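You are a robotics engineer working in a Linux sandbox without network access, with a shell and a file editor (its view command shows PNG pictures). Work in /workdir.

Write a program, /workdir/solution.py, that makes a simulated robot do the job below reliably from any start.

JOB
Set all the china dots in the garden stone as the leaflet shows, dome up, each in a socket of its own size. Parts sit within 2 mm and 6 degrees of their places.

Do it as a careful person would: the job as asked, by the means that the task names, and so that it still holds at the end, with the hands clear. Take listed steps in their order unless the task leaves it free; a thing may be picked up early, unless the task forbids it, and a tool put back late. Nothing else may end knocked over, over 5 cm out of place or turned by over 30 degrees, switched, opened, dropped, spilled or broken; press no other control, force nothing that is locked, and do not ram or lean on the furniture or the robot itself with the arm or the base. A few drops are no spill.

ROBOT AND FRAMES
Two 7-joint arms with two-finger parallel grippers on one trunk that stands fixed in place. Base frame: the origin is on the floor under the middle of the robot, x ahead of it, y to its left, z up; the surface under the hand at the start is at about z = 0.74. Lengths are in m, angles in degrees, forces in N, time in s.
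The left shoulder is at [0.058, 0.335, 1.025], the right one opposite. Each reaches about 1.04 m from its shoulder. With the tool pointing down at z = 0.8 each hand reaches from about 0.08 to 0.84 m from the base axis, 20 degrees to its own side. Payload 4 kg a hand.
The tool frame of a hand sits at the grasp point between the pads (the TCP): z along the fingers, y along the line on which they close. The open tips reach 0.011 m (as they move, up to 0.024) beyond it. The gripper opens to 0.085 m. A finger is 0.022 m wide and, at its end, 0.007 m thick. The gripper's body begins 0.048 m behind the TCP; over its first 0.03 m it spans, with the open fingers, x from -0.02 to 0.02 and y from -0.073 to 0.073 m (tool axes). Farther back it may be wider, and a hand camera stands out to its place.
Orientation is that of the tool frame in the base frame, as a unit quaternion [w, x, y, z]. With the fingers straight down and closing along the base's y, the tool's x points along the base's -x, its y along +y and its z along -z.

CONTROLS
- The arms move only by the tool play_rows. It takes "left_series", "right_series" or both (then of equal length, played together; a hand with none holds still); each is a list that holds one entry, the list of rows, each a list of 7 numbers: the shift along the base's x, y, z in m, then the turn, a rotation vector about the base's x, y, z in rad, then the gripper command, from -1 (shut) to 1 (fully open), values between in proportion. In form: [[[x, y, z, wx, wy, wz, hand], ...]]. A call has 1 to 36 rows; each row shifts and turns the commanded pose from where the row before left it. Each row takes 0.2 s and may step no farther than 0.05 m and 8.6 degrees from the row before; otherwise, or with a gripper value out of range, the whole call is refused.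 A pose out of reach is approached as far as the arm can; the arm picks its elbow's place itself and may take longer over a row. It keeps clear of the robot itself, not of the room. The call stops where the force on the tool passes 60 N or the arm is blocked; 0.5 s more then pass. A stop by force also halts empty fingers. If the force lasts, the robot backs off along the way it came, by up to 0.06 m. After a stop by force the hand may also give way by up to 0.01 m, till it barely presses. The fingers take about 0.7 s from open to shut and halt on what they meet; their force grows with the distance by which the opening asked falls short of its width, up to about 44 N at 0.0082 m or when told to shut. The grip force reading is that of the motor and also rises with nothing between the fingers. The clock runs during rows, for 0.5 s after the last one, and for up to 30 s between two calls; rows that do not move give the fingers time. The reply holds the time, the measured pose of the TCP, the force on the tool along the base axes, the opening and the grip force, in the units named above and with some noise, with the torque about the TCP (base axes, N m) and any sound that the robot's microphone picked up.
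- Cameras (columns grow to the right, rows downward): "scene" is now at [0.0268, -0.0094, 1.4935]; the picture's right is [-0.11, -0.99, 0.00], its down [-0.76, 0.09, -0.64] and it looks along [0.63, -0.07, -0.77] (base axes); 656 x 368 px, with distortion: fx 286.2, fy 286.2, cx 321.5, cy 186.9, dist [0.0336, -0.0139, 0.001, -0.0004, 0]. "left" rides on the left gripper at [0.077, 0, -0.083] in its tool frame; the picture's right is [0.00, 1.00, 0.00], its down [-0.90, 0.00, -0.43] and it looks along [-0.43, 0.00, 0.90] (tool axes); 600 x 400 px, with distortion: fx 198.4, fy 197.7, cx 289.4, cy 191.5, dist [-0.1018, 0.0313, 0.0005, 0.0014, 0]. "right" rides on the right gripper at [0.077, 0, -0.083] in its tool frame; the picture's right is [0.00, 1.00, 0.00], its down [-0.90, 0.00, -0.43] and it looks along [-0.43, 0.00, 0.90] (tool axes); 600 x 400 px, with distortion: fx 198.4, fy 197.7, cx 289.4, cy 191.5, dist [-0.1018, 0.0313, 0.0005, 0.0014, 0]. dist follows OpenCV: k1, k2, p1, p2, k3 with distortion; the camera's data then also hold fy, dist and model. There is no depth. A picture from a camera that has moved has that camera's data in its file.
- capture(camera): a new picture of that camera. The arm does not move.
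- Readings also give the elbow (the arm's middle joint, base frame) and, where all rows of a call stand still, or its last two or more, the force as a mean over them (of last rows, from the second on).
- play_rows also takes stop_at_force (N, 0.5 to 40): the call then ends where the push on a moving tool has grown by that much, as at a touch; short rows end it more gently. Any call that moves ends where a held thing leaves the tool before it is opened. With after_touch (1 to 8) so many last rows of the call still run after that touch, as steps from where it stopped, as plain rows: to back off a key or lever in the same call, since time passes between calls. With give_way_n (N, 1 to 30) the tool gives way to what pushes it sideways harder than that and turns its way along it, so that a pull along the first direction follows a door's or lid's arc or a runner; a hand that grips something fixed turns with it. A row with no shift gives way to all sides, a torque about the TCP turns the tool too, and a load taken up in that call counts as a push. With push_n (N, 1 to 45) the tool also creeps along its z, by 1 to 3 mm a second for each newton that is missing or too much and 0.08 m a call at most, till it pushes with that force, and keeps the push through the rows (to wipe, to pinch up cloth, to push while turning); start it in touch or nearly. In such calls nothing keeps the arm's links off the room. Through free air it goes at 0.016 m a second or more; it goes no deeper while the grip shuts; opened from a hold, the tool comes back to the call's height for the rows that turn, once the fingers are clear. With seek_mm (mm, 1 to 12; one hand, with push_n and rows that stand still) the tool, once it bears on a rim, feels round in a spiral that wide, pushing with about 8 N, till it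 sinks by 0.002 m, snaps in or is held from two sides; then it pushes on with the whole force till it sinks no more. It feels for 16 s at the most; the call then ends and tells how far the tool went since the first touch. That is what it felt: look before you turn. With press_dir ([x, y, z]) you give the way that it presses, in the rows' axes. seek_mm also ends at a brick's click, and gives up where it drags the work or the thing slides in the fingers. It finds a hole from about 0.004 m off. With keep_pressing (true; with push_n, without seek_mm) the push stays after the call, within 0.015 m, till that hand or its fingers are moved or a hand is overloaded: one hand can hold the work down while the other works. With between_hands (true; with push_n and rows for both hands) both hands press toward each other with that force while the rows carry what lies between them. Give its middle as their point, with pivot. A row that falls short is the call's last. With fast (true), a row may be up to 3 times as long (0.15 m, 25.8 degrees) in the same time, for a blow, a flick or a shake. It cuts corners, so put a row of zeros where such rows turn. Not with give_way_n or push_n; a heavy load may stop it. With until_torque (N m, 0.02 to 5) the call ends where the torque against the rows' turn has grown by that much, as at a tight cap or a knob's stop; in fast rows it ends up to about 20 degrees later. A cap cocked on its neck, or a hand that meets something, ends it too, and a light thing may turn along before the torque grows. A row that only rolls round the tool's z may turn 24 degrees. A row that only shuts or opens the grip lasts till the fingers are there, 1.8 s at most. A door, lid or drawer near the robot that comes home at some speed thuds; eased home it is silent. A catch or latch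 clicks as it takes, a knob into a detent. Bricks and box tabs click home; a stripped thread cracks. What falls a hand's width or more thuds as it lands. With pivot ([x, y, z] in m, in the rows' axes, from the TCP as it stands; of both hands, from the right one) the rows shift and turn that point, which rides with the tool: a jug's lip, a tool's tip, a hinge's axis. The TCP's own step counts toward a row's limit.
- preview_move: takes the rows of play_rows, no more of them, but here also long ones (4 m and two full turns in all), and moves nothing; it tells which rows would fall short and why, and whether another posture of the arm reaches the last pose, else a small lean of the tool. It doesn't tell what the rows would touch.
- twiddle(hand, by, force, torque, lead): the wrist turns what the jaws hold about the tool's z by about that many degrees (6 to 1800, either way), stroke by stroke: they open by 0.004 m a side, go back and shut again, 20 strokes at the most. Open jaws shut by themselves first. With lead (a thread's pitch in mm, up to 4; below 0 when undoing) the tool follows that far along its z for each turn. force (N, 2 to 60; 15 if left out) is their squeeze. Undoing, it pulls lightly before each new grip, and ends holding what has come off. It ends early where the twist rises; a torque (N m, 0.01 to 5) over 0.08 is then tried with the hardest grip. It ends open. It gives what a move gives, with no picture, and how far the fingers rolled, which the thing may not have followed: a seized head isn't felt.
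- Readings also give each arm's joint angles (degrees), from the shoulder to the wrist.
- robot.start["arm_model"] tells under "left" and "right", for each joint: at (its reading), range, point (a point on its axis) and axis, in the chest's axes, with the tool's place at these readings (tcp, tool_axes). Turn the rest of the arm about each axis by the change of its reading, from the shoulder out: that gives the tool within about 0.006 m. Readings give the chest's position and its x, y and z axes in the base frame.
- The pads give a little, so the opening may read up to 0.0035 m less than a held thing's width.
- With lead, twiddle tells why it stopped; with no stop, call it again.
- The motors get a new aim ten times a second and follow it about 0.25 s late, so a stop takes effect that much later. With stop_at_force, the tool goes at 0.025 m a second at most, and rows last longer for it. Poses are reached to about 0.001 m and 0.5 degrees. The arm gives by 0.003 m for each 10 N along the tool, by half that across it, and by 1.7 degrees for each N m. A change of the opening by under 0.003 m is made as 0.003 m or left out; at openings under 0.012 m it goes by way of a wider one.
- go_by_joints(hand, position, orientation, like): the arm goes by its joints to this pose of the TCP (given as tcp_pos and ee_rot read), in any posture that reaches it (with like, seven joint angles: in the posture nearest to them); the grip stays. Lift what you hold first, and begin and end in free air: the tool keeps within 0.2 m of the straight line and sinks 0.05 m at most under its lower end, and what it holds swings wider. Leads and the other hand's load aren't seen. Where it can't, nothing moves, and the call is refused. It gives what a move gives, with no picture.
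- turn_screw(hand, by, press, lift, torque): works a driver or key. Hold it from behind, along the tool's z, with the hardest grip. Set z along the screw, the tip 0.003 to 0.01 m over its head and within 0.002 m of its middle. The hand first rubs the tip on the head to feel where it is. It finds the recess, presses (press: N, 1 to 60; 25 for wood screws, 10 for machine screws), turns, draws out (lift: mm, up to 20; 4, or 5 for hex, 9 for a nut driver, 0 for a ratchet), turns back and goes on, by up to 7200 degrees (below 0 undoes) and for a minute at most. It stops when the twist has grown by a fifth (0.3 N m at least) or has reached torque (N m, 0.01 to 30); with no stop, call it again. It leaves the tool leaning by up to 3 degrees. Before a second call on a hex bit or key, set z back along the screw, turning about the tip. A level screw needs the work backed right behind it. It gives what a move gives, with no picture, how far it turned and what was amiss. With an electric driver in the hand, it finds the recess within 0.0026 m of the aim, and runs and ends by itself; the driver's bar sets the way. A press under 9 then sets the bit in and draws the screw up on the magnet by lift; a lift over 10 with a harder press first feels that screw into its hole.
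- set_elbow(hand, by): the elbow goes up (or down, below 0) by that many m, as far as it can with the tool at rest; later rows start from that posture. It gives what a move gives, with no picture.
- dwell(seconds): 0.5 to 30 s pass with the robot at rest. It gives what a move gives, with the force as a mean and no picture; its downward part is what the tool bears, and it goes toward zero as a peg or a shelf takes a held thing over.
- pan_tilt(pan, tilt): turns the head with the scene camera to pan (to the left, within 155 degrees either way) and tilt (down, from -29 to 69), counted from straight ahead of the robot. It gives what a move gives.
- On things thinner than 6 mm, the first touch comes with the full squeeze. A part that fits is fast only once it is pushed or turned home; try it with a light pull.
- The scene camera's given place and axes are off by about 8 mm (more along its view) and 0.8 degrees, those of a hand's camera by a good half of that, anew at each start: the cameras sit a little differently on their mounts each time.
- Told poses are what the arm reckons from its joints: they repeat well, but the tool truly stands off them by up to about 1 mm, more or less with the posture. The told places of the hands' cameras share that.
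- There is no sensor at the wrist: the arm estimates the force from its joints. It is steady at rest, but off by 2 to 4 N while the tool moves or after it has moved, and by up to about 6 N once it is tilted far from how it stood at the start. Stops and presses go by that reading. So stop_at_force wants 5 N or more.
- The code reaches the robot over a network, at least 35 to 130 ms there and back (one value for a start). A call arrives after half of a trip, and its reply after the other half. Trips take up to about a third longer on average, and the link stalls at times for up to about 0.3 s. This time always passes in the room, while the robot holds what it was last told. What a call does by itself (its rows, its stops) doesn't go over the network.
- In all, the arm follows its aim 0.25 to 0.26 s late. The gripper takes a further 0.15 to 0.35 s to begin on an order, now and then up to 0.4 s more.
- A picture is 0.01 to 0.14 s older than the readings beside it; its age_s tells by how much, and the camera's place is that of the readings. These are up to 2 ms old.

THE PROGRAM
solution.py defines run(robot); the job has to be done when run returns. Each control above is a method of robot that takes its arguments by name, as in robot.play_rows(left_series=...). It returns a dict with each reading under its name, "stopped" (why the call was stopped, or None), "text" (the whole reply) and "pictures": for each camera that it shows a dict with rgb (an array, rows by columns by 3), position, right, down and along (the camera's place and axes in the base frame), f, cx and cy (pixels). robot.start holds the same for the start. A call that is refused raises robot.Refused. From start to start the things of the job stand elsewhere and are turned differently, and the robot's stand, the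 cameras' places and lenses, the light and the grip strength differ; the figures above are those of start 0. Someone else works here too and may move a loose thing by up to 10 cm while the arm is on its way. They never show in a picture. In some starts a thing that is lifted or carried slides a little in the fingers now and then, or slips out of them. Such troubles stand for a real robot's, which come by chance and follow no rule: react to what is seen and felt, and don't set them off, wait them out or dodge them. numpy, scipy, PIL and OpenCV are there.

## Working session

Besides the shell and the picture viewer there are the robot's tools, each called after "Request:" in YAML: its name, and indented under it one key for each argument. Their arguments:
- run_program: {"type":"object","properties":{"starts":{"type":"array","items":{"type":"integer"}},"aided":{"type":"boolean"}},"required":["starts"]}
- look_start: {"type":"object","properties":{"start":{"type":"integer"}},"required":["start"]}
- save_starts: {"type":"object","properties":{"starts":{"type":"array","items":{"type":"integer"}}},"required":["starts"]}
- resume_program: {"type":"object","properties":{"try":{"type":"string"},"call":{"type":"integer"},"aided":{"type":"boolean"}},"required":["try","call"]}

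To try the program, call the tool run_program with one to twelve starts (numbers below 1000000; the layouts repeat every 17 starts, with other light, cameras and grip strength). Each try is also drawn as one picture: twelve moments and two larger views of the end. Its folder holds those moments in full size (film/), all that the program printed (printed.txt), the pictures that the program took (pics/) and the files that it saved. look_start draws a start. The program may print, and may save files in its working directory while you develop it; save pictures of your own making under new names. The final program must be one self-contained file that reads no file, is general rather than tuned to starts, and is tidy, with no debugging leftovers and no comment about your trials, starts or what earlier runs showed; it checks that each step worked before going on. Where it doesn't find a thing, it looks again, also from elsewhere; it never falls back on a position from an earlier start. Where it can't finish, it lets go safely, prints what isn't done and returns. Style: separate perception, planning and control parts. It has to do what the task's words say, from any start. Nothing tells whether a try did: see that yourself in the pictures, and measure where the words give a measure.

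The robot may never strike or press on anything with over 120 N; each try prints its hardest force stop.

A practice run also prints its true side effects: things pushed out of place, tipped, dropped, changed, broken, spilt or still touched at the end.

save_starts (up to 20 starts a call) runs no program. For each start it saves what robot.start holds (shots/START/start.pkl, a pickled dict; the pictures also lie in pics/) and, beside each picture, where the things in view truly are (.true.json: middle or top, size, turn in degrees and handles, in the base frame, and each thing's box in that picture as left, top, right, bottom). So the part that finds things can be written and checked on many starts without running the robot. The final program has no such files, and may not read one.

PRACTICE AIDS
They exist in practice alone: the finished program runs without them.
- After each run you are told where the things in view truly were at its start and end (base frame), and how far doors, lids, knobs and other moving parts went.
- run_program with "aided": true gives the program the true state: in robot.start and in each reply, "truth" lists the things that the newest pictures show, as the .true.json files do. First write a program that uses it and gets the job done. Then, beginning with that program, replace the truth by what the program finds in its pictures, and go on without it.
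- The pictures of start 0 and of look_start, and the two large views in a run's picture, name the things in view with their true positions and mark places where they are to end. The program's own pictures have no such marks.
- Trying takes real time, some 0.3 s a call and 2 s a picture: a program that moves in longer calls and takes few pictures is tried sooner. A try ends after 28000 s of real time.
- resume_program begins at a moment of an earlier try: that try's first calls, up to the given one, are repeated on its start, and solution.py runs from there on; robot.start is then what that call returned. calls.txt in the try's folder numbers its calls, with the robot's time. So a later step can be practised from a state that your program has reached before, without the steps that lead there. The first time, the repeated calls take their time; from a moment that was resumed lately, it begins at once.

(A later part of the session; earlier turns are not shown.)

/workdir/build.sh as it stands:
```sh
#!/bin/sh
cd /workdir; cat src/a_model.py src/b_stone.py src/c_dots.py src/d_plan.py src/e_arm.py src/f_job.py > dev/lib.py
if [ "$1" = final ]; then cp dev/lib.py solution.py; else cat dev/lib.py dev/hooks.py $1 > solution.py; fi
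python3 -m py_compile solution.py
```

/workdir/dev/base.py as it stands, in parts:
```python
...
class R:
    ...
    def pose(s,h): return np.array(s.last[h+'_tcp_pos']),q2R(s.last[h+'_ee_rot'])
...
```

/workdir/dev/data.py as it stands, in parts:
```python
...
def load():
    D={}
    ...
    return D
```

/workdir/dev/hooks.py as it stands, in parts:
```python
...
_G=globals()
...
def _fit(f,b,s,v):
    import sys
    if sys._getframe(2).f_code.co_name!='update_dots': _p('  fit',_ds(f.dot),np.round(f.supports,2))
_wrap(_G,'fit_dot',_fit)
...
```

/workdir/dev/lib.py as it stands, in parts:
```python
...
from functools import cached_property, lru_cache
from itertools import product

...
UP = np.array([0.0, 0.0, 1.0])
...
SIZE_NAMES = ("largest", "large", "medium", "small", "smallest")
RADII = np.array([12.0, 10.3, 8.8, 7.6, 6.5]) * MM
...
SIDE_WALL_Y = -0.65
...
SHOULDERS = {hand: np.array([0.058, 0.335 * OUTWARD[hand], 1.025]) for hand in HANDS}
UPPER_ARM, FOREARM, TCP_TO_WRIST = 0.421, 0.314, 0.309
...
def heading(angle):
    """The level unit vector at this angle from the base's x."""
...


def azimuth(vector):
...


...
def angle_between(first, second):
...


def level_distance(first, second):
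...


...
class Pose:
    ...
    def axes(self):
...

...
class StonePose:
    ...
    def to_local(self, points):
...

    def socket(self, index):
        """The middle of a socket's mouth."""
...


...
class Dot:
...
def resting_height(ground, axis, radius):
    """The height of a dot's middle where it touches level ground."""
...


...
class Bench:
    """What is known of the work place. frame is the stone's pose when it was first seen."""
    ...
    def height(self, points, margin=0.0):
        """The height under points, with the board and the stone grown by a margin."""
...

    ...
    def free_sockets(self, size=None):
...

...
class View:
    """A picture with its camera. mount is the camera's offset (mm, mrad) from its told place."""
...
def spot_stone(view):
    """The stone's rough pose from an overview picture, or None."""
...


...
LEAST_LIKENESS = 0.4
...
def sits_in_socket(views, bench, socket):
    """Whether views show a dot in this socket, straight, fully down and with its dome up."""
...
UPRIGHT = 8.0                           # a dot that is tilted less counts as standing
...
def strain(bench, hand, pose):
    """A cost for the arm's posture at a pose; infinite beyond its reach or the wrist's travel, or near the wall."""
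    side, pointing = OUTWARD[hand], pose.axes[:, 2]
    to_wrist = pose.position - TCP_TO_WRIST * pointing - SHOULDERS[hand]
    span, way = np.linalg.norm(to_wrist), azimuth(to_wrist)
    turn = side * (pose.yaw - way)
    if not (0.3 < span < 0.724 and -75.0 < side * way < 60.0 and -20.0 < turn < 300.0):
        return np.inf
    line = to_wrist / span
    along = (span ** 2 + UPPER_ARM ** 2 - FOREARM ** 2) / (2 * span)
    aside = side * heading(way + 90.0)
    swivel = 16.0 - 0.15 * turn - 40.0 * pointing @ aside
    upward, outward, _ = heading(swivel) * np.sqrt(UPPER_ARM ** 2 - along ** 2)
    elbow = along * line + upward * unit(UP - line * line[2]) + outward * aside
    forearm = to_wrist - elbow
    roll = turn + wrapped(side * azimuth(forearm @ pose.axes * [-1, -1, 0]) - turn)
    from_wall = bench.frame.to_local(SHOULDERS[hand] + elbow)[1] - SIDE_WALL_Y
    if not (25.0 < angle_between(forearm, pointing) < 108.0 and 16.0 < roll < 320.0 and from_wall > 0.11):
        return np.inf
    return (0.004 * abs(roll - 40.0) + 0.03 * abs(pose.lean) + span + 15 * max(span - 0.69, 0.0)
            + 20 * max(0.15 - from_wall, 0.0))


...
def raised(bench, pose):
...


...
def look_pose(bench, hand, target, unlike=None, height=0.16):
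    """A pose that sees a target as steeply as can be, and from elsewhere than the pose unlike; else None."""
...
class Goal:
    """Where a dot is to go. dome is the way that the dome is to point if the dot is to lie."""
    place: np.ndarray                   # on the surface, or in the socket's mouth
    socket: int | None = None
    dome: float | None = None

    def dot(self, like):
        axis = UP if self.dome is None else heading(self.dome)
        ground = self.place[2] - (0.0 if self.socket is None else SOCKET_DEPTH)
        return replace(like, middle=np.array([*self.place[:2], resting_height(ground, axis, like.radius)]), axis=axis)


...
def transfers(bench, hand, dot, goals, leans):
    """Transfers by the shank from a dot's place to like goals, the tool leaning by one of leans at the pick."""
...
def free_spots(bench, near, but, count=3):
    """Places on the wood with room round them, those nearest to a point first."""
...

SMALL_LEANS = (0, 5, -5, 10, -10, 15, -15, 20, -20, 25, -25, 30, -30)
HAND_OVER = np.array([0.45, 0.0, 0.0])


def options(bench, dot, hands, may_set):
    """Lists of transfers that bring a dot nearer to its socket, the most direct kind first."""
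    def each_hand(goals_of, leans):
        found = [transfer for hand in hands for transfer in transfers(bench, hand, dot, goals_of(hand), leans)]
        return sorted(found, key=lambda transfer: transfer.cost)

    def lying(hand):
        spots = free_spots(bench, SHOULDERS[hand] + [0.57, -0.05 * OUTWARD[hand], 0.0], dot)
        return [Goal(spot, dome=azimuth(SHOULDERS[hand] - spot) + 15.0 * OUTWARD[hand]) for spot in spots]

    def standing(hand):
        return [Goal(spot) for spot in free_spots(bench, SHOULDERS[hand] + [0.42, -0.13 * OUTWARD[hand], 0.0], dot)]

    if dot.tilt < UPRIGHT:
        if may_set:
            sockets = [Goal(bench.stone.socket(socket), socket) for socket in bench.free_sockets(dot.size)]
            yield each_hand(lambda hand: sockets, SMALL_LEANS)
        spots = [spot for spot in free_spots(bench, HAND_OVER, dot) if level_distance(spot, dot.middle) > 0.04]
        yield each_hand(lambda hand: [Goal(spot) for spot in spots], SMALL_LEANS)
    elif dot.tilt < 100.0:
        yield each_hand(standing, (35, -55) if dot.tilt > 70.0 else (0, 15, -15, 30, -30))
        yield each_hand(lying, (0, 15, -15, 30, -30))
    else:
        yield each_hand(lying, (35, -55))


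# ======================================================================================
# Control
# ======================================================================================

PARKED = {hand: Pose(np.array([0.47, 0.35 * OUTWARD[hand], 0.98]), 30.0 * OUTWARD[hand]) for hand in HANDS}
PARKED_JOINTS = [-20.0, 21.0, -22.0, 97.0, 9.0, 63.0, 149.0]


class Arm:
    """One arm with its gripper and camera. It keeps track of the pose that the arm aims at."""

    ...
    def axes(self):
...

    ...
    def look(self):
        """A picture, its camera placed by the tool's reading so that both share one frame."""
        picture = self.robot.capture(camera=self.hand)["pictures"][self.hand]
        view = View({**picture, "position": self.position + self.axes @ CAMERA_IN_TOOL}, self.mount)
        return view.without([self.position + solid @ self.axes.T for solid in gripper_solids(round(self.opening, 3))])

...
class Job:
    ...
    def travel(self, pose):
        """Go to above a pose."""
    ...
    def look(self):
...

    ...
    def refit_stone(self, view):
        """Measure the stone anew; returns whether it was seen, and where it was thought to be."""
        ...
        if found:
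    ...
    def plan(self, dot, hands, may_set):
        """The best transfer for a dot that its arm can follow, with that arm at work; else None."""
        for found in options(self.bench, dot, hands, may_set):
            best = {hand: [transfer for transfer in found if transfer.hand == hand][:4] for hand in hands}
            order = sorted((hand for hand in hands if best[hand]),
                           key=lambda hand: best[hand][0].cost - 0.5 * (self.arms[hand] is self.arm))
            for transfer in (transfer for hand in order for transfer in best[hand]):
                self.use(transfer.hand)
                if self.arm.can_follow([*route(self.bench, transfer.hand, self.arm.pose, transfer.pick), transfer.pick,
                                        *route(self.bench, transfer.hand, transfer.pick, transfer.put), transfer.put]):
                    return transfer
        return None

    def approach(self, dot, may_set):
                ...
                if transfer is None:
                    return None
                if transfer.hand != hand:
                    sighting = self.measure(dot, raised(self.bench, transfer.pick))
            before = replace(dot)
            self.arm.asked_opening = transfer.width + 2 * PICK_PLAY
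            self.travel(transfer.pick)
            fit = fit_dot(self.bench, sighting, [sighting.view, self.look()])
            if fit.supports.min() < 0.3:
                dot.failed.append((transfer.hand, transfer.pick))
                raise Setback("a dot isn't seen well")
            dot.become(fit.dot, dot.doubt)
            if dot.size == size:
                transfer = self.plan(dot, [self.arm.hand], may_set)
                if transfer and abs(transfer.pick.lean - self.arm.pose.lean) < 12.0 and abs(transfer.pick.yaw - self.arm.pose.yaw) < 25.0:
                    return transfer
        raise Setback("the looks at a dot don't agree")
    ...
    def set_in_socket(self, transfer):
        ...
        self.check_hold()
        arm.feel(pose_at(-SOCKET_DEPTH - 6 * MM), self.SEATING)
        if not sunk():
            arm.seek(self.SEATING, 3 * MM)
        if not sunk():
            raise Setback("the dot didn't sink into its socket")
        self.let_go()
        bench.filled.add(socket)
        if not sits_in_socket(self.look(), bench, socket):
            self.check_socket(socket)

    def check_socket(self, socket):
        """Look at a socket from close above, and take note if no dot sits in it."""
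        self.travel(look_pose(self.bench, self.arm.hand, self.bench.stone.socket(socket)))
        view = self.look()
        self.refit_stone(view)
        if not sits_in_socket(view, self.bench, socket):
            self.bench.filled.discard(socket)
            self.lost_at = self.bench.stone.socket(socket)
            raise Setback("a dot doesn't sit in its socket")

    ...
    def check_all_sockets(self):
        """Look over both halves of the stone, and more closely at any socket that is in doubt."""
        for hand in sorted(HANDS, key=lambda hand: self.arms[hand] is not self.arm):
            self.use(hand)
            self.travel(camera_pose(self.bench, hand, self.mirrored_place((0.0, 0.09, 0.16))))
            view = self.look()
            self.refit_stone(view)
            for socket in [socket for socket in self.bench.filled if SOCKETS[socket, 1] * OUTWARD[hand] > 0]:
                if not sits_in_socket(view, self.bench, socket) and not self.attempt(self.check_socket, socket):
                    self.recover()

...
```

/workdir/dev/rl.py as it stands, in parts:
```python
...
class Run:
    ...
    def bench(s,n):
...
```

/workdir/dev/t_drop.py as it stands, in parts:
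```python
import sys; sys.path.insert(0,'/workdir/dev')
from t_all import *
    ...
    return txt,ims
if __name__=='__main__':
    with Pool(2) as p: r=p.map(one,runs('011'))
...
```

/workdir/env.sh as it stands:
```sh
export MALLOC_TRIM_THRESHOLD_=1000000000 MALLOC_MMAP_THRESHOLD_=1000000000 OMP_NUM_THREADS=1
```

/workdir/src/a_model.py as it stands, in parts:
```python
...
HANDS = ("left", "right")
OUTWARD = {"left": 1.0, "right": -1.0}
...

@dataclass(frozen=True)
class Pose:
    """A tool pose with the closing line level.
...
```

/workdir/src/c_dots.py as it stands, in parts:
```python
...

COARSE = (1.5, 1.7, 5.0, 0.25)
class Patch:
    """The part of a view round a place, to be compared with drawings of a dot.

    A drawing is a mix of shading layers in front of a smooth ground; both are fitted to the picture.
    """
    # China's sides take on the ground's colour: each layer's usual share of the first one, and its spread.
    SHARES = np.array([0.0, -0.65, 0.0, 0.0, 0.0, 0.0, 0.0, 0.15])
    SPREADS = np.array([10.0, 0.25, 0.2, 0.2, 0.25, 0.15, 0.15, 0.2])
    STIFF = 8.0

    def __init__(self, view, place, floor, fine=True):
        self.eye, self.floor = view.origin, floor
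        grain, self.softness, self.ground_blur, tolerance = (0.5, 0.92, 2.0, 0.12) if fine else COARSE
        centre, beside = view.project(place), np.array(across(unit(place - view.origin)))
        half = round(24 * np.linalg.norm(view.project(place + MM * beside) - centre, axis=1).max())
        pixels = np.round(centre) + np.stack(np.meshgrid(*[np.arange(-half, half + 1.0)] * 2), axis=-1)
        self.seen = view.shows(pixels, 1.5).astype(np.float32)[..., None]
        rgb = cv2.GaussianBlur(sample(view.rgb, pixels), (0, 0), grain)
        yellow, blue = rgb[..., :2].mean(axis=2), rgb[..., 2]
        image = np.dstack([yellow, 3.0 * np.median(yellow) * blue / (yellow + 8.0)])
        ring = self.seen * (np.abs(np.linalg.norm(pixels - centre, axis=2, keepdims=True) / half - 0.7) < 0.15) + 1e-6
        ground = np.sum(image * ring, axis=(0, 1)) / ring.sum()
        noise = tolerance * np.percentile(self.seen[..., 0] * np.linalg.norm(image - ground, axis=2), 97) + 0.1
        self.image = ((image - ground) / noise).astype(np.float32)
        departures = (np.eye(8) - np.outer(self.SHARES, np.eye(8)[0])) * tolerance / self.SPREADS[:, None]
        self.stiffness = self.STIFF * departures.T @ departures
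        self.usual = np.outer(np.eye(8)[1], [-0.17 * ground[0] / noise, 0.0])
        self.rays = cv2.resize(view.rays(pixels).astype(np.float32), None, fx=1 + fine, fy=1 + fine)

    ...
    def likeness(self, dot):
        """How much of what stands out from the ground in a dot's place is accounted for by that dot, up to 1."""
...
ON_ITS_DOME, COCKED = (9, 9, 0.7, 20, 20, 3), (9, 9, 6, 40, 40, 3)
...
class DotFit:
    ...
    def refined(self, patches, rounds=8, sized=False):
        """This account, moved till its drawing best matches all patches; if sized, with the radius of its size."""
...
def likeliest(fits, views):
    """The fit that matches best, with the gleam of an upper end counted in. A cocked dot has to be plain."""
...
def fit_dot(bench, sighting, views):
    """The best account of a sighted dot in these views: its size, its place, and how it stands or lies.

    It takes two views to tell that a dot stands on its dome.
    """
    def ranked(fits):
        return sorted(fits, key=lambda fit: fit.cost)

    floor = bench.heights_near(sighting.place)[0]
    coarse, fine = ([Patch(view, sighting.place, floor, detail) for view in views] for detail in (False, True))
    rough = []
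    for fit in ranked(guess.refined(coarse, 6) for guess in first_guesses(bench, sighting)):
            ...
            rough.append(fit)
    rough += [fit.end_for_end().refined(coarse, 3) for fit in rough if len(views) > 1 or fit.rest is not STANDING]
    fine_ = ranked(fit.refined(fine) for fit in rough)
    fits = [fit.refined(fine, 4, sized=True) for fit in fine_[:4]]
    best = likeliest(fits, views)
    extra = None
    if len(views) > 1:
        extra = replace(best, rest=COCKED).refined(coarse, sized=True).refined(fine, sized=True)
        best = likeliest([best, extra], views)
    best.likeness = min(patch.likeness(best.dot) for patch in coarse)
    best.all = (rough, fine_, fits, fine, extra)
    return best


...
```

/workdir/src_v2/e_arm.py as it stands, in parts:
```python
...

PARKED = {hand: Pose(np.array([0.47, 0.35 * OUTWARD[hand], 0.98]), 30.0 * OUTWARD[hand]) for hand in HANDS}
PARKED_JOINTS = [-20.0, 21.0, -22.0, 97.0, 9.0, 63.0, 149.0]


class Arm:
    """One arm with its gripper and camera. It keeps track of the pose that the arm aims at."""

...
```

```bash
cd /workdir && cp -r src src_v3 && python3 - <<'EOF'
import re
def sub(path, old, new, count=1):
    s=open(path).read(); assert s.count(old)>=1, (path, old); open(path,'w').write(s.replace(old,new,count))
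c='src/c_dots.py'
sub(c,"COARSE = (1.5, 1.7, 5.0, 0.25)\nclass Patch:","class Patch:")
sub(c,"    STIFF = 8.0\n","""    # In pixels, the blurs against grain, of the lens and of the ground; then the share of the contrast that may be amiss.
    FINE, COARSE = (0.5, 0.92, 2.0, 0.12), (1.5, 1.7, 5.0, 0.25)
""")
sub(c,"(0.5, 0.92, 2.0, 0.12) if fine else COARSE","self.FINE if fine else self.COARSE")
sub(c,"self.STIFF * departures.T","8.0 * departures.T")
sub(c,"""    fine_ = ranked(fit.refined(fine) for fit in rough)
    fits = [fit.refined(fine, 4, sized=True) for fit in fine_[:4]]
    best = likeliest(fits, views)
    extra = None
    if len(views) > 1:
        extra = replace(best, rest=COCKED).refined(coarse, sized=True).refined(fine, sized=True)
        best = likeliest([best, extra], views)
    best.likeness = min(patch.likeness(best.dot) for patch in coarse)
    best.all = (rough, fine_, fits, fine, extra)
""","""    close = ranked(fit.refined(fine) for fit in rough)
    best = likeliest([fit.refined(fine, 4, sized=True) for fit in close[:4]], views)
    if len(views) > 1:
        cocked = replace(best, rest=COCKED).refined(coarse, sized=True).refined(fine, sized=True)
        best = likeliest([best, cocked], views)
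    best.likeness = min(patch.likeness(best.dot) for patch in coarse)
""")
s=open(c).read(); s=re.sub(r"    sits_in_socket\.all = .*\n","",s); open(c,'w').write(s)

a='src/a_model.py'
sub(a,'''@dataclass(frozen=True)
class StonePose:''','''PARKED = {hand: Pose(np.array([0.47, 0.35 * OUTWARD[hand], 0.98]), 30.0 * OUTWARD[hand]) for hand in HANDS}
PARKED_JOINTS = [-20.0, 21.0, -22.0, 97.0, 9.0, 63.0, 149.0]


@dataclass(frozen=True)
class StonePose:''')
e='src/e_arm.py'
sub(e,'''PARKED = {hand: Pose(np.array([0.47, 0.35 * OUTWARD[hand], 0.98]), 30.0 * OUTWARD[hand]) for hand in HANDS}
PARKED_JOINTS = [-20.0, 21.0, -22.0, 97.0, 9.0, 63.0, 149.0]


''','')
EOF
grep -h -B3 -A1 "MOVE FAILED" runs/01[012]_*/trace.txt | cut -c1-220 | head -80
```

```text
[313] == advance s1 [514.2, -230.6, 751.2] tilt 90 az 178 clock 467.4
[316]   plan left pick [499.0, -230.0, 769.0] yaw -2 lean 35 put [472.0, 227.0, 766.0] yaw 98 lean -55 socket None cost 5.4
[318]   measured s1 [510.3, -231.3, 749.7] tilt 90 az 176 0.15 surplus [0, 0, 0, 0, 0]
[319]   MOVE FAILED left [499.0, -230.0, 834.0] yaw -2 lean 35 at [513.0, -182.0, 835.0] yaw 53 lean 13 [52.3, 67.9, -6.4, 31.0, 17.9, 85.3, 70.1]
[319]   SETBACK the hand didn't get where it was to go
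--
[136]   plan None
[136]   SETBACK no way
[137]   plan left pick [543.0, -323.0, 772.0] yaw 91 lean -55 put [547.0, 198.0, 775.0] yaw 179 lean 35 socket None cost 7.8
[138]   MOVE FAILED left [534.0, -337.0, 885.0] yaw -39 lean 30 at [545.0, -314.0, 884.0] yaw -38 lean 31 [68.5, 59.2, 34.6, 54.2, 147.0, -42.6, -1.0]
[138]   SETBACK the hand didn't get where it was to go
[139]   preview: left hand would fall short: row 2, 3 (row 2: the arm would meet the other arm; short by 0.169 m and 31.0 degrees; another posture of the arm reaches the last pose)
[140]   preview: left hand would fall short: row 2, 3 (row 2: the arm would meet the other arm; short by 0.169 m and 31.0 degrees; another posture of the arm reaches the last pose)
[141]   MOVE FAILED left [470.0, 350.0, 980.0] yaw 30 lean 0 at [459.0, 337.0, 982.0] yaw 29 lean -3 [42.3, 26.9, 62.1, 98.0, 157.8, -73.2, -4.3]
[143]   plan right pick [565.0, 307.0, 772.0] yaw -92 lean -55 put [506.0, -407.0, 775.0] yaw -204 lean 35 socket None cost 9.5
--
[69] LABEL lying 59 69 s0 [412.7, -290.7, 752.1] tilt 90 az -8
[72]   plan left pick [398.0, -289.0, 768.0] yaw -8 lean 35 put [413.0, 225.0, 765.0] yaw 90 lean -55 socket None cost 4.5
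[74]   measured s0 [413.3, -291.5, 751.8] tilt 90 az 172 0.15 surplus [0, 0, -2, 0, 1]
[75]   MOVE FAILED left [398.0, -289.0, 835.0] yaw -8 lean 35 at [429.0, -224.0, 834.0] yaw 67 lean 3 [54.1, 62.5, -10.8, 42.5, 12.4, 77.7, 50.9]
[75]   SETBACK the hand didn't get where it was to go
--
[243] LABEL lying 233 243 s3 [412.7, 289.3, 747.1] tilt 90 az 8
[246]   plan right pick [398.0, 287.0, 768.0] yaw 8 lean 35 put [360.0, -210.0, 764.0] yaw -69 lean -55 socket None cost 6.8
[248]   measured s3 [414.4, 289.5, 747.7] tilt 90 az -172 0.15 surplus [0, 0, -2, 0, 1]
[249]   MOVE FAILED right [398.0, 287.0, 835.0] yaw 8 lean 35 at [428.0, 222.0, 834.0] yaw -66 lean 4 [54.4, 62.6, -10.5, 42.3, 12.6, 78.3, 52.0]
[249]   SETBACK the hand didn't get where it was to go
--
[314]   felt True foot-socket (ahead,side,up) [0.2, 0.1, -8.0] F [0.2, -0.3, 3.5] open 12.7
[327] LABEL socket-inverted 4 317 327 s4 [545.6, -146.4, 778.6] tilt 0 az 0
[330]   plan left pick [503.0, -356.0, 777.0] yaw -47 lean 35 put [432.0, 208.0, 765.0] yaw -5 lean -55 socket None cost 9.2
[331]   MOVE FAILED left [486.0, -325.0, 835.0] yaw 123 lean -15 at [486.0, -286.0, 842.0] yaw 119 lean -18 [53.3, 59.0, -1.5, 50.5, -2.3, 53.1, 8.6]
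[331]   SETBACK the hand didn't get where it was to go
[332]   MOVE FAILED left [470.0, 350.0, 980.0] yaw 30 lean 0 at [468.0, 345.0, 979.0] yaw 30 lean 3 [-47.1, 29.7, -67.6, 100.4, 31.8, 67.5, 121.1]
[333] cpu 25 {'go_by_joints': 11, 'play_rows': 375, 'capture': 54, 'preview_move': 6}
--
[174]   SETBACK a dot slid in the fingers
[178]   felt True foot [462.7, 128.0, 738.9] F [1.2, 1.5, 0.7] open 20.4
[181]   plan left pick [513.0, -302.0, 773.0] yaw 126 lean -55 put [557.0, 312.0, 776.0] yaw 192 lean 35 socket None cost 6.6
[182]   MOVE FAILED left [520.0, -306.0, 834.0] yaw 111 lean -15 at [542.0, -278.0, 843.0] yaw 108 lean -19 [40.9, 66.4, -30.5, 40.1, 26.2, 59.9, 12.8]
[182]   SETBACK the hand didn't get where it was to go
[183]   plan left pick [424.0, -99.0, 764.0] yaw 146 lean -55 put [558.0, 312.0, 776.0] yaw 192 lean 35 socket None cost 7.3
[184]   MOVE FAILED left [434.0, -74.0, 834.0] yaw 101 lean 0 at [411.0, -86.0, 825.0] yaw 100 lean 4 [33.4, 51.7, -32.0, 76.3, 27.3, 64.2, 11.0]
[184]   SETBACK the hand didn't get where it was to go
--
[232]   felt False  F [1.1, 0.2, 1.0] open 23.9
[233]   grip 14.8 20.8 J [-28.8, 69.5, -68.3, 128.8, 121.8, 73.7, 62.2] elbow [399.0, -527.0, 1177.0]
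[235]   STOPPED play_rows stopped in row 21 (right hand): the arm was blocked; the commanded pose is now the measured one
[235]   MOVE FAILED right [431.0, -179.0, 834.0] yaw -65 lean -55 at [431.0, -179.0, 834.0] yaw -64 lean -46 [-45.2, 84.1, -85.1, 100.2, 41.2, 65.7, 73.4]
[235]   SETBACK the hand didn't get where it was to go
[238]   felt True foot [423.6, -162.4, 742.0] F [-0.4, -1.3, 0.2] open 14.8
[240]   plan None
[241]   STOPPED play_rows stopped in row 7 (right hand): the arm was blocked (upper arm on something outside); the commanded pose is now the measured one
[241]   MOVE FAILED right [499.0, -433.0, 834.0] yaw -38 lean 0 at [478.0, -355.0, 833.0] yaw -46 lean -14 [-48.4, 70.0, -82.9, 96.3, 56.4, 81.3, 91.5]
[241]   SETBACK the hand didn't get where it was to go
--
[181]   SETBACK a dot slid in the fingers
[185]   felt True foot [493.4, -212.2, 748.9] F [0.3, 1.7, 1.1] open 21.1
[190]   plan left pick [472.0, -336.0, 774.0] yaw 117 lean -55 put [549.0, 271.0, 777.0] yaw 187 lean 35 socket None cost 7.0
[191]   MOVE FAILED left [473.0, -342.0, 835.0] yaw 122 lean -15 at [477.0, -287.0, 846.0] yaw 115 lean -17 [53.2, 58.4, -2.6, 51.0, -2.1, 53.8, 11.4]
[191]   SETBACK the hand didn't get where it was to go
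[191]   plan None
[192]   MOVE FAILED left [470.0, 350.0, 980.0] yaw 30 lean 0 at [466.0, 346.0, 980.0] yaw 29 lean 3 [-25.6, 17.6, -30.9, 101.5, 11.8, 60.5, 141.4]
[195]   measured s3 [555.2, -342.1, 758.5] tilt 180 az 73 0.15 surplus [0, 0, 0, 0, 0]
```

```bash
cd /workdir && grep -h "preview:" runs/01[012]_*/trace.txt | cut -c1-260 | sed 's/^\[[0-9]*\]//' | sort | uniq -c | sort -rn | head -20; grep -h "SETBACK" runs/010_*/trace.txt | sed 's/^\[[0-9]*\]//' | sort | uniq -c
```

```text
      4    preview: left hand would fall short: row 2, 3, 4, 5, 6 (row 2: the arm would meet the other arm; short by 0.026 m and 31.0 degrees; another posture of the arm reaches the last pose)
      2    preview: left hand would fall short: row 2, 3 (row 2: the arm would meet the other arm; short by 0.169 m and 31.0 degrees; another posture of the arm reaches the last pose)
      8    SETBACK a dot is no longer where it was
     16    SETBACK a dot isn't seen well
      1    SETBACK a dot slid in the fingers
      7    SETBACK the fingers didn't close on the dot as they should
      1    SETBACK the hand didn't get where it was to go
```

```bash
cd /workdir && python3 - <<'EOF'
def sub(path, old, new, count=1):
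    s=open(path).read(); assert s.count(old)>=1, (path, old); open(path,'w').write(s.replace(old,new,count))
d='src/d_plan.py'
sub(d,'''    """A cost for the arm's posture at a pose; infinite beyond its reach or the wrist's travel, or near the wall."""
    side, pointing = OUTWARD[hand], pose.axes[:, 2]
    to_wrist = pose.position - TCP_TO_WRIST * pointing - SHOULDERS[hand]
    span, way = np.linalg.norm(to_wrist), azimuth(to_wrist)
    turn = side * (pose.yaw - way)
    if not (0.3 < span < 0.724 and -75.0 < side * way < 60.0 and -20.0 < turn < 300.0):
        return np.inf
''','''    """A cost for the arm's posture at a pose.

    It is infinite beyond the arm's reach or the wrist's travel, and near the wall or the parked arm.
    """
    side, pointing = OUTWARD[hand], pose.axes[:, 2]
    wrist = pose.position - TCP_TO_WRIST * pointing
    to_wrist = wrist - SHOULDERS[hand]
    span, way = np.linalg.norm(to_wrist), azimuth(to_wrist)
    turn = side * (pose.yaw - way)
    if not (0.3 < span < 0.724 and -75.0 < side * way < 60.0 and -20.0 < turn < 300.0):
        return np.inf
    other_hand = PARKED[hand].position * [1, -1, 1]
    if min(level_distance(point, other_hand) for point in (wrist, (wrist + pose.position) / 2)) < 0.19:
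        return np.inf
''')
sub(d,'''    from_wall = bench.frame.to_local(SHOULDERS[hand] + elbow)[1] - SIDE_WALL_Y
    if not (25.0 < angle_between(forearm, pointing) < 108.0 and 16.0 < roll < 320.0 and from_wall > 0.11):
        return np.inf
    return (0.004 * abs(roll - 40.0) + 0.03 * abs(pose.lean) + span + 15 * max(span - 0.69, 0.0)
            + 20 * max(0.15 - from_wall, 0.0))
''','''    from_wall = bench.frame.to_local(SHOULDERS[hand] + elbow)[1] - SIDE_WALL_Y - 0.002 * abs(pose.lean)
    if not (25.0 + 0.2 * abs(pose.lean) < angle_between(forearm, pointing) < 108.0
            and 16.0 < roll < 320.0 and abs(roll - turn) < 65.0 and from_wall > 0.11):
        return np.inf
    return (0.004 * abs(roll - 40.0) + 0.03 * abs(pose.lean) + span + 15 * max(span - 0.69, 0.0)
            + 20 * max(0.15 - from_wall, 0.0))
''')
sub(d,'''    """Where a dot is to go. dome is the way that the dome is to point if the dot is to lie."""
    place: np.ndarray                   # on the surface, or in the socket's mouth
    socket: int | None = None
    dome: float | None = None

    def dot(self, like):
        axis = UP if self.dome is None else heading(self.dome)
''','''    """Where a dot is to go, how far it is to be tilted there, and which way."""
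    place: np.ndarray                   # on the surface, or in the socket's mouth
    socket: int | None = None
    tilt: float = 0.0
    dome: float = 0.0

    def dot(self, like):
        cos, sin, _ = heading(self.tilt)
        axis = cos * UP + sin * heading(self.dome)
''')
s=open(d).read(); i=s.index('SMALL_LEANS = (')
s=s[:i]+'''SMALL_LEANS = (0, 5, -5, 10, -10, 15, -15, 20, -20, 25, -25, 30, -30)
WIDE_LEANS = (0, 15, -15, 30, -30)
TURNING_LEANS = (35, -55)               # from these the tool can turn a dot by a quarter
HAND_OVER = np.array([0.45, 0.0, 0.0])


def ways_on(bench, dot, hand):
    """Sets of (goals, leans) that leave a dot more upright than it is, or else easier to take; the best first."""
    def spots(ahead, inward, count=3):
        return free_spots(bench, SHOULDERS[hand] + [ahead, -inward * OUTWARD[hand], 0.0], dot, count)

    def handy(tilt):
        return [Goal(spot, None, tilt, azimuth(SHOULDERS[hand] - spot) + turn * OUTWARD[hand])
                for spot in spots(0.48, 0.2, 5) for turn in (75.0, 45.0, 105.0)]

    standing = [Goal(spot) for spot in spots(0.42, 0.13)]
    if dot.tilt < UPRIGHT:
        between = [spot for spot in free_spots(bench, HAND_OVER, dot) if level_distance(spot, dot.middle) > 0.04]
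        return [([Goal(spot) for spot in between], SMALL_LEANS)]
    if dot.tilt < 70.0:
        return [(standing, WIDE_LEANS), (handy(90.0), WIDE_LEANS)]
    if dot.tilt < 100.0:
        return [(standing, TURNING_LEANS), (handy(90.0), WIDE_LEANS)]
    return [(handy(90.0), TURNING_LEANS), (handy(dot.tilt), WIDE_LEANS)]


def leads_on(bench, dot, transfer):
    """Whether a transfer leaves the dot upright, or where that hand can turn it on in one more."""
    if transfer.result.tilt < UPRIGHT:
        return True
    after = replace(bench, loose=[transfer.result if other is dot else other for other in bench.loose])
    return bool(transfers(after, transfer.hand, transfer.result, *ways_on(after, transfer.result, transfer.hand)[0]))


def options(bench, dot, hand, may_set):
    """Lists of a hand's best transfers that bring a dot nearer to its socket, the most direct kind first."""
    sockets = [Goal(bench.stone.socket(socket), socket) for socket in bench.free_sockets(dot.size)]
    direct = [(sockets, SMALL_LEANS)] if may_set and dot.tilt < UPRIGHT else []
    for goals, leans in direct + ways_on(bench, dot, hand):
        found = sorted(transfers(bench, hand, dot, goals, leans), key=lambda transfer: transfer.cost)
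        yield list(islice((transfer for transfer in found[:24] if leads_on(bench, dot, transfer)), 4))
'''
open(d,'w').write(s)
sub('src/a_model.py','from itertools import product','from itertools import islice, product')

f='src/f_job.py'
sub(f,'''        for found in options(self.bench, dot, hands, may_set):
            best = {hand: [transfer for transfer in found if transfer.hand == hand][:4] for hand in hands}
            order = sorted((hand for hand in hands if best[hand]),
                           key=lambda hand: best[hand][0].cost - 0.5 * (self.arms[hand] is self.arm))
            for transfer in (transfer for hand in order for transfer in best[hand]):
''','''        for of_hands in zip(*(options(self.bench, dot, hand, may_set) for hand in hands)):
            order = sorted(filter(None, of_hands), key=lambda best: best[0].cost - 0.5 * (self.arms[best[0].hand] is self.arm))
            for transfer in (transfer for best in order for transfer in best):
''')
sub(f,"fit.supports.min() < 0.3","fit.likeness < LEAST_LIKENESS")
sub(f,"sits_in_socket(self.look(), bench, socket)","sits_in_socket([self.look()], bench, socket)")
sub(f,'''        """Look at a socket from close above, and take note if no dot sits in it."""
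        self.travel(look_pose(self.bench, self.arm.hand, self.bench.stone.socket(socket)))
        view = self.look()
        self.refit_stone(view)
        if not sits_in_socket(view, self.bench, socket):
''','''        """Look at a socket from close above and from aside, and take note if no dot sits in it."""
        views = []
        for _ in range(2):
            self.travel(look_pose(self.bench, self.arm.hand, self.bench.stone.socket(socket), self.arm.pose if views else None))
            views.append(self.look())
        self.refit_stone(views[0])
        if not sits_in_socket(views, self.bench, socket):
''')
sub(f,"not sits_in_socket(view, self.bench, socket) and not","not sits_in_socket([view], self.bench, socket) and not")
h='dev/hooks.py'
sub(h,"np.round(f.supports,2))","round(f.likeness,2),round(f.radius*1e3,1),[k for k in ('STANDING','LYING','ON_ITS_DOME','COCKED') if _G[k] is f.rest][0])")
EOF
cat > dev/t_plan.py <<'EOF'
import sys,time,json,glob; sys.path.insert(0,'/workdir/dev')
from lib import *
import pickle
from multiprocessing import Pool
def layout(s):
    T={}
    for f in glob.glob(f'/workdir/shots/{s}/pics/*.true.json'):
        j=json.load(open(f)); j=j if isinstance(j,list) else j['things']
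        for t in j: T[(t['name'],tuple(t['centre']))]=t
    return list(T.values())
def bench_of(s):
    T=layout(s); S=[t for t in T if 'stone' in t['name']]
    st=StonePose(np.array([*S[0]['centre'][:2],.7768]),0.) if S else spot_stone(View(pickle.load(open(f'/workdir/shots/{s}/start.pkl','rb'))['pictures']['scene']))
    b=Bench(st,st)
    for t in T:
        if 'dot' in t['name']:
            sz=SIZE_NAMES.index(t['name'].split()[0]); c=np.array(t['centre']); loc=st.to_local(c)
            ax=UP if t['tilt']<45 else (np.array([-1.,0,0]) if abs(loc[1])<.4 else np.array([0,np.sign(loc[1]),0.]))
            g=.7488 if c[2]>.7555 and t['tilt']<45 else .7398
            c=c-ax*.16*RADII[sz]; c[2]=resting_height(g,ax,RADII[sz]); b.loose.append(Dot(c,ax,sz))
    return b
def best(b,d,may=True):
    for oh in zip(*(options(b,d,h,may) for h in HANDS)):
        o=sorted(filter(None,oh),key=lambda x:x[0].cost)
        if o: return o[0][0]
def chain(b,d):
    txt=''
    for k in range(6):
        tr=best(b,d)
        if not tr: return txt+'NONE'+str(np.round(b.stone.to_local(d.middle),2)[:2].tolist())+f't{d.tilt:.0f}a{azimuth(d.axis):.0f}'
        txt+=f'{tr.hand[0]}{tr.pick.lean:.0f}/{tr.put.lean:.0f}({tr.cost:.1f})'
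        if look_pose(b,tr.hand,d.middle,raised(b,tr.pick)) is None: txt+='NOLOOK'
        b.loose.remove(d)
        if tr.socket is not None: b.filled.add(tr.socket); return txt
        d=tr.result; b.loose.append(d); txt+='>'
    return txt+'LOOP'
def one(s):
    b=bench_of(s); t0=time.time(); out=[]
    for size in range(5):
        for d in sorted([d for d in b.loose if d.size==size],key=lambda d:-abs(d.middle[1])): out.append(chain(b,d))
    return s,round(time.time()-t0),len(out),' '.join(o for o in out if not (o[1:5]=='0/0(' and '>' not in o and 'NO' not in o))
if __name__=='__main__':
    with Pool(2) as p:
        for r in p.imap(one,map(int,sys.argv[1:])): print(*r)
EOF
. ./env.sh; ./build.sh && python3 dev/t_plan.py $(seq 0 16)
```

```text
0 25 16 r15/15(4.7)>r35/-55(4.5)>r0/0(2.7) l15/15(4.6) r0/0(2.7)>r35/-55(5.2)>r0/0(2.6) r20/20(5.8) l-55/35(6.5)>l0/0(2.9) l-10/-10(5.0) l-10/-10(5.0) l-5/-5(4.7)
1 25 16 l5/5(3.9) NONE[-0.01, 0.4]t90a180 r5/5(4.7) l5/5(4.6) NONE[-0.05, 0.39]t90a180 r10/10(5.2)
2 35 16 l10/10(4.1)
3 33 16 r10/10(4.2)
4 31 16 l0/0(1.5)>l-55/35(6.7)>l0/0(2.6)
5 31 16 r0/0(2.5)>r-55/35(7.1)>r0/0(2.9) r20/20(5.5) l30/30(6.8)>l-55/35(7.5)>l0/0(3.1) r10/10(5.4)
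6 32 16 l0/0(1.5)>l-55/35(8.2)>l0/0(3.0)
7 27 16 l10/10(5.5)
8 38 16 r15/15(4.4) r5/5(4.3) r35/-55(6.8)>r0/0(4.2) r-5/-5(3.6)
9 31 16 NONE[-0.12, -0.21]t90a180 r0/0(2.5)>r-55/35(7.1)>r0/0(2.6) l5/5(4.3)
10 31 16 l5/5(3.9)
11 36 16 l35/-55(5.3)>l0/0(2.5) r0/0(2.4)>r-55/35(7.1)>r0/0(2.8) l10/10(4.0) r-5/-5(3.3)
12 33 16 l35/-55(5.4)>l0/0(2.6) l5/5(4.1) l10/10(4.6) r5/5(4.3) l-5/-5(4.2)
13 36 16 l5/5(3.5)
14 37 16 l5/5(4.0) r0/0(2.3)>r-55/35(7.1)>r0/0(2.7) r35/-55(6.8)>r0/0(4.0)
15 31 16 l20/20(5.2) l-55/35(6.9)>l0/0(3.2) r5/5(4.8)
16 32 16 r5/5(4.4)
```

```bash
cd /workdir && . ./env.sh && cat > /tmp/t1.py <<'EOF'
import sys; sys.path.insert(0,'/workdir/dev')
from t_plan import *
for s in (1,9):
    b=bench_of(s); print(s,b.stone)
    for t in layout(s):
        if 'dot' in t['name'] and t['tilt']>45: print(t['name'],t['centre'],t['tilt'],t.get('turn'),np.round(b.stone.to_local(np.array(t['centre'])),3))
    for d in b.loose:
        if d.tilt>45: print(d.size,np.round(d.middle,3),d.axis,b.height(d.middle),[np.round(o.middle-d.middle,3)[:2] for o in b.loose if o is not d and level_distance(o.middle,d.middle)<.09])
EOF
python3 /tmp/t1.py; grep -h -A12 "advance.*tilt 90" runs/010_start18/trace.txt runs/010_start26/trace.txt | grep "advance.*tilt 90\|plan\|fit" | cut -c1-200 | head -30
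```

```text
1 StonePose(origin=array([0.622, 0.032, 0.777]), yaw=0.0)
medium china dot [0.608, 0.429, 0.749] 90 None [-0.014  0.397 -0.028]
small china dot [0.573, 0.422, 0.747] 90 None [-0.049  0.39  -0.03 ]
2 [0.609 0.429 0.749] [-1.  0.  0.] 0.749 [array([-0.035, -0.007]), array([ 0.057, -0.048])]
3 [0.574 0.422 0.747] [-1.  0.  0.] 0.749 [array([0.035, 0.007])]
9 StonePose(origin=array([0.6  , 0.01 , 0.777]), yaw=0.0)
large china dot [0.476, -0.202, 0.75] 90 None [-0.124 -0.212 -0.027]
medium china dot [0.55, -0.413, 0.748] 92 None [-0.05  -0.423 -0.029]
1 [ 0.478 -0.202  0.75 ] [-1.  0.  0.] 0.74 [array([ 0.05, -0.07])]
2 [ 0.55  -0.412  0.749] [ 0. -1.  0.] 0.74 []
[283] == advance s2 [608.9, 427.8, 748.7] tilt 90 az 96 clock 380.4
[284]   plan left pick [607.0, 446.0, 765.0] yaw 96 lean -55 put [416.0, 235.0, 768.0] yaw 67 lean 35 socket None cost 6.1
[288]   fit s2 [608.9, 427.7, 748.6] tilt 90 az 96 [0.47 0.72]
[289]   plan left pick [607.0, 446.0, 765.0] yaw 96 lean -55 put [416.0, 235.0, 768.0] yaw 67 lean 35 socket None cost 6.1
[299]   plan left pick [422.0, 249.0, 774.0] yaw -3 lean 0 put [585.0, 104.0, 803.0] yaw 56 lean 0 socket 1 cost 2.8
[303]   fit s2 [421.9, 249.5, 749.1] tilt 0 az 84 [0.73 0.51]
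[304]   plan left pick [422.0, 250.0, 774.0] yaw -3 lean 0 put [585.0, 104.0, 803.0] yaw 56 lean 0 socket 1 cost 2.8
[414] == advance s3 [573.3, 420.2, 747.5] tilt 90 az 90 clock 587.8
[417]   plan left pick [573.0, 439.0, 764.0] yaw 90 lean -55 put [416.0, 234.0, 767.0] yaw 67 lean 35 socket None cost 6.1
[421]   fit s3 [573.5, 420.3, 747.6] tilt 90 az 91 [0.72 0.93]
[422]   plan left pick [573.0, 439.0, 765.0] yaw 91 lean -55 put [416.0, 234.0, 768.0] yaw 67 lean 35 socket None cost 6.4
[432]   plan left pick [499.0, 263.0, 783.0] yaw 11 lean 0 put [586.0, 80.0, 803.0] yaw 79 lean 0 socket 3 cost 3.1
[436]   fit s3 [502.2, 264.0, 758.5] tilt 0 az 113 [0.73 0.44]
[437]   plan left pick [499.0, 263.0, 783.0] yaw 11 lean 0 put [586.0, 80.0, 803.0] yaw 79 lean 0 socket 3 cost 3.1
[122] == advance s1 [477.0, -201.9, 750.0] tilt 90 az 178 clock 169.2
[123]   plan left pick [462.0, -201.0, 767.0] yaw -2 lean 35 put [462.0, 166.0, 764.0] yaw 90 lean -55 socket None cost 5.0
[127]   fit s1 [476.5, -202.2, 749.9] tilt 90 az 180 [0.85 0.83]
[128]   plan left pick [461.0, -202.0, 767.0] yaw -0 lean 35 put [462.0, 166.0, 764.0] yaw 90 lean -55 socket None cost 5.0
[140]   plan right pick [462.0, 149.0, 773.0] yaw 20 lean 0 put [596.0, -109.0, 802.0] yaw -12 lean 0 socket 6 cost 2.8
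[144]   fit s1 [463.6, 147.8, 748.8] tilt 0 az 66 [0.82 0.6 ]
[145]   plan right pick [464.0, 148.0, 773.0] yaw 15 lean 0 put [596.0, -109.0, 803.0] yaw -12 lean 0 socket 6 cost 2.8
[185] == advance s2 [548.7, -411.8, 748.4] tilt 90 az -97 clock 264.5
[186]   plan right pick [549.0, -412.0, 766.0] yaw -97 lean 0 put [582.0, -231.0, 775.0] yaw -184 lean -0 socket None cost 2.3
[190]   fit s2 [549.0, -411.6, 748.2] tilt 90 az -96 [0.83 0.73]
[191]   plan right pick [549.0, -413.0, 766.0] yaw -96 lean 0 put [581.0, -231.0, 775.0] yaw -184 lean 0 socket None cost 2.3
[200] == advance s2 [582.4, -231.4, 757.4] tilt 90 az 176 clock 290.5
[201]   plan right pick [567.0, -230.0, 776.0] yaw -4 lean 35 put [440.0, -259.0, 764.0] yaw -22 lean -55 socket None cost 6.0
[205]   fit s2 [582.8, -231.6, 757.5] tilt 90 az 177 [0.87 0.73]
[206]   plan right pick [568.0, -231.0, 777.0] yaw -3 lean 35 put [440.0, -259.0, 764.0] yaw -22 lean -55 socket None cost 6.0
[216]   plan right pick [422.0, -251.0, 774.0] yaw 3 lean 0 put [584.0, -87.0, 803.0] yaw -55 lean 0 socket 0 cost 2.8
```

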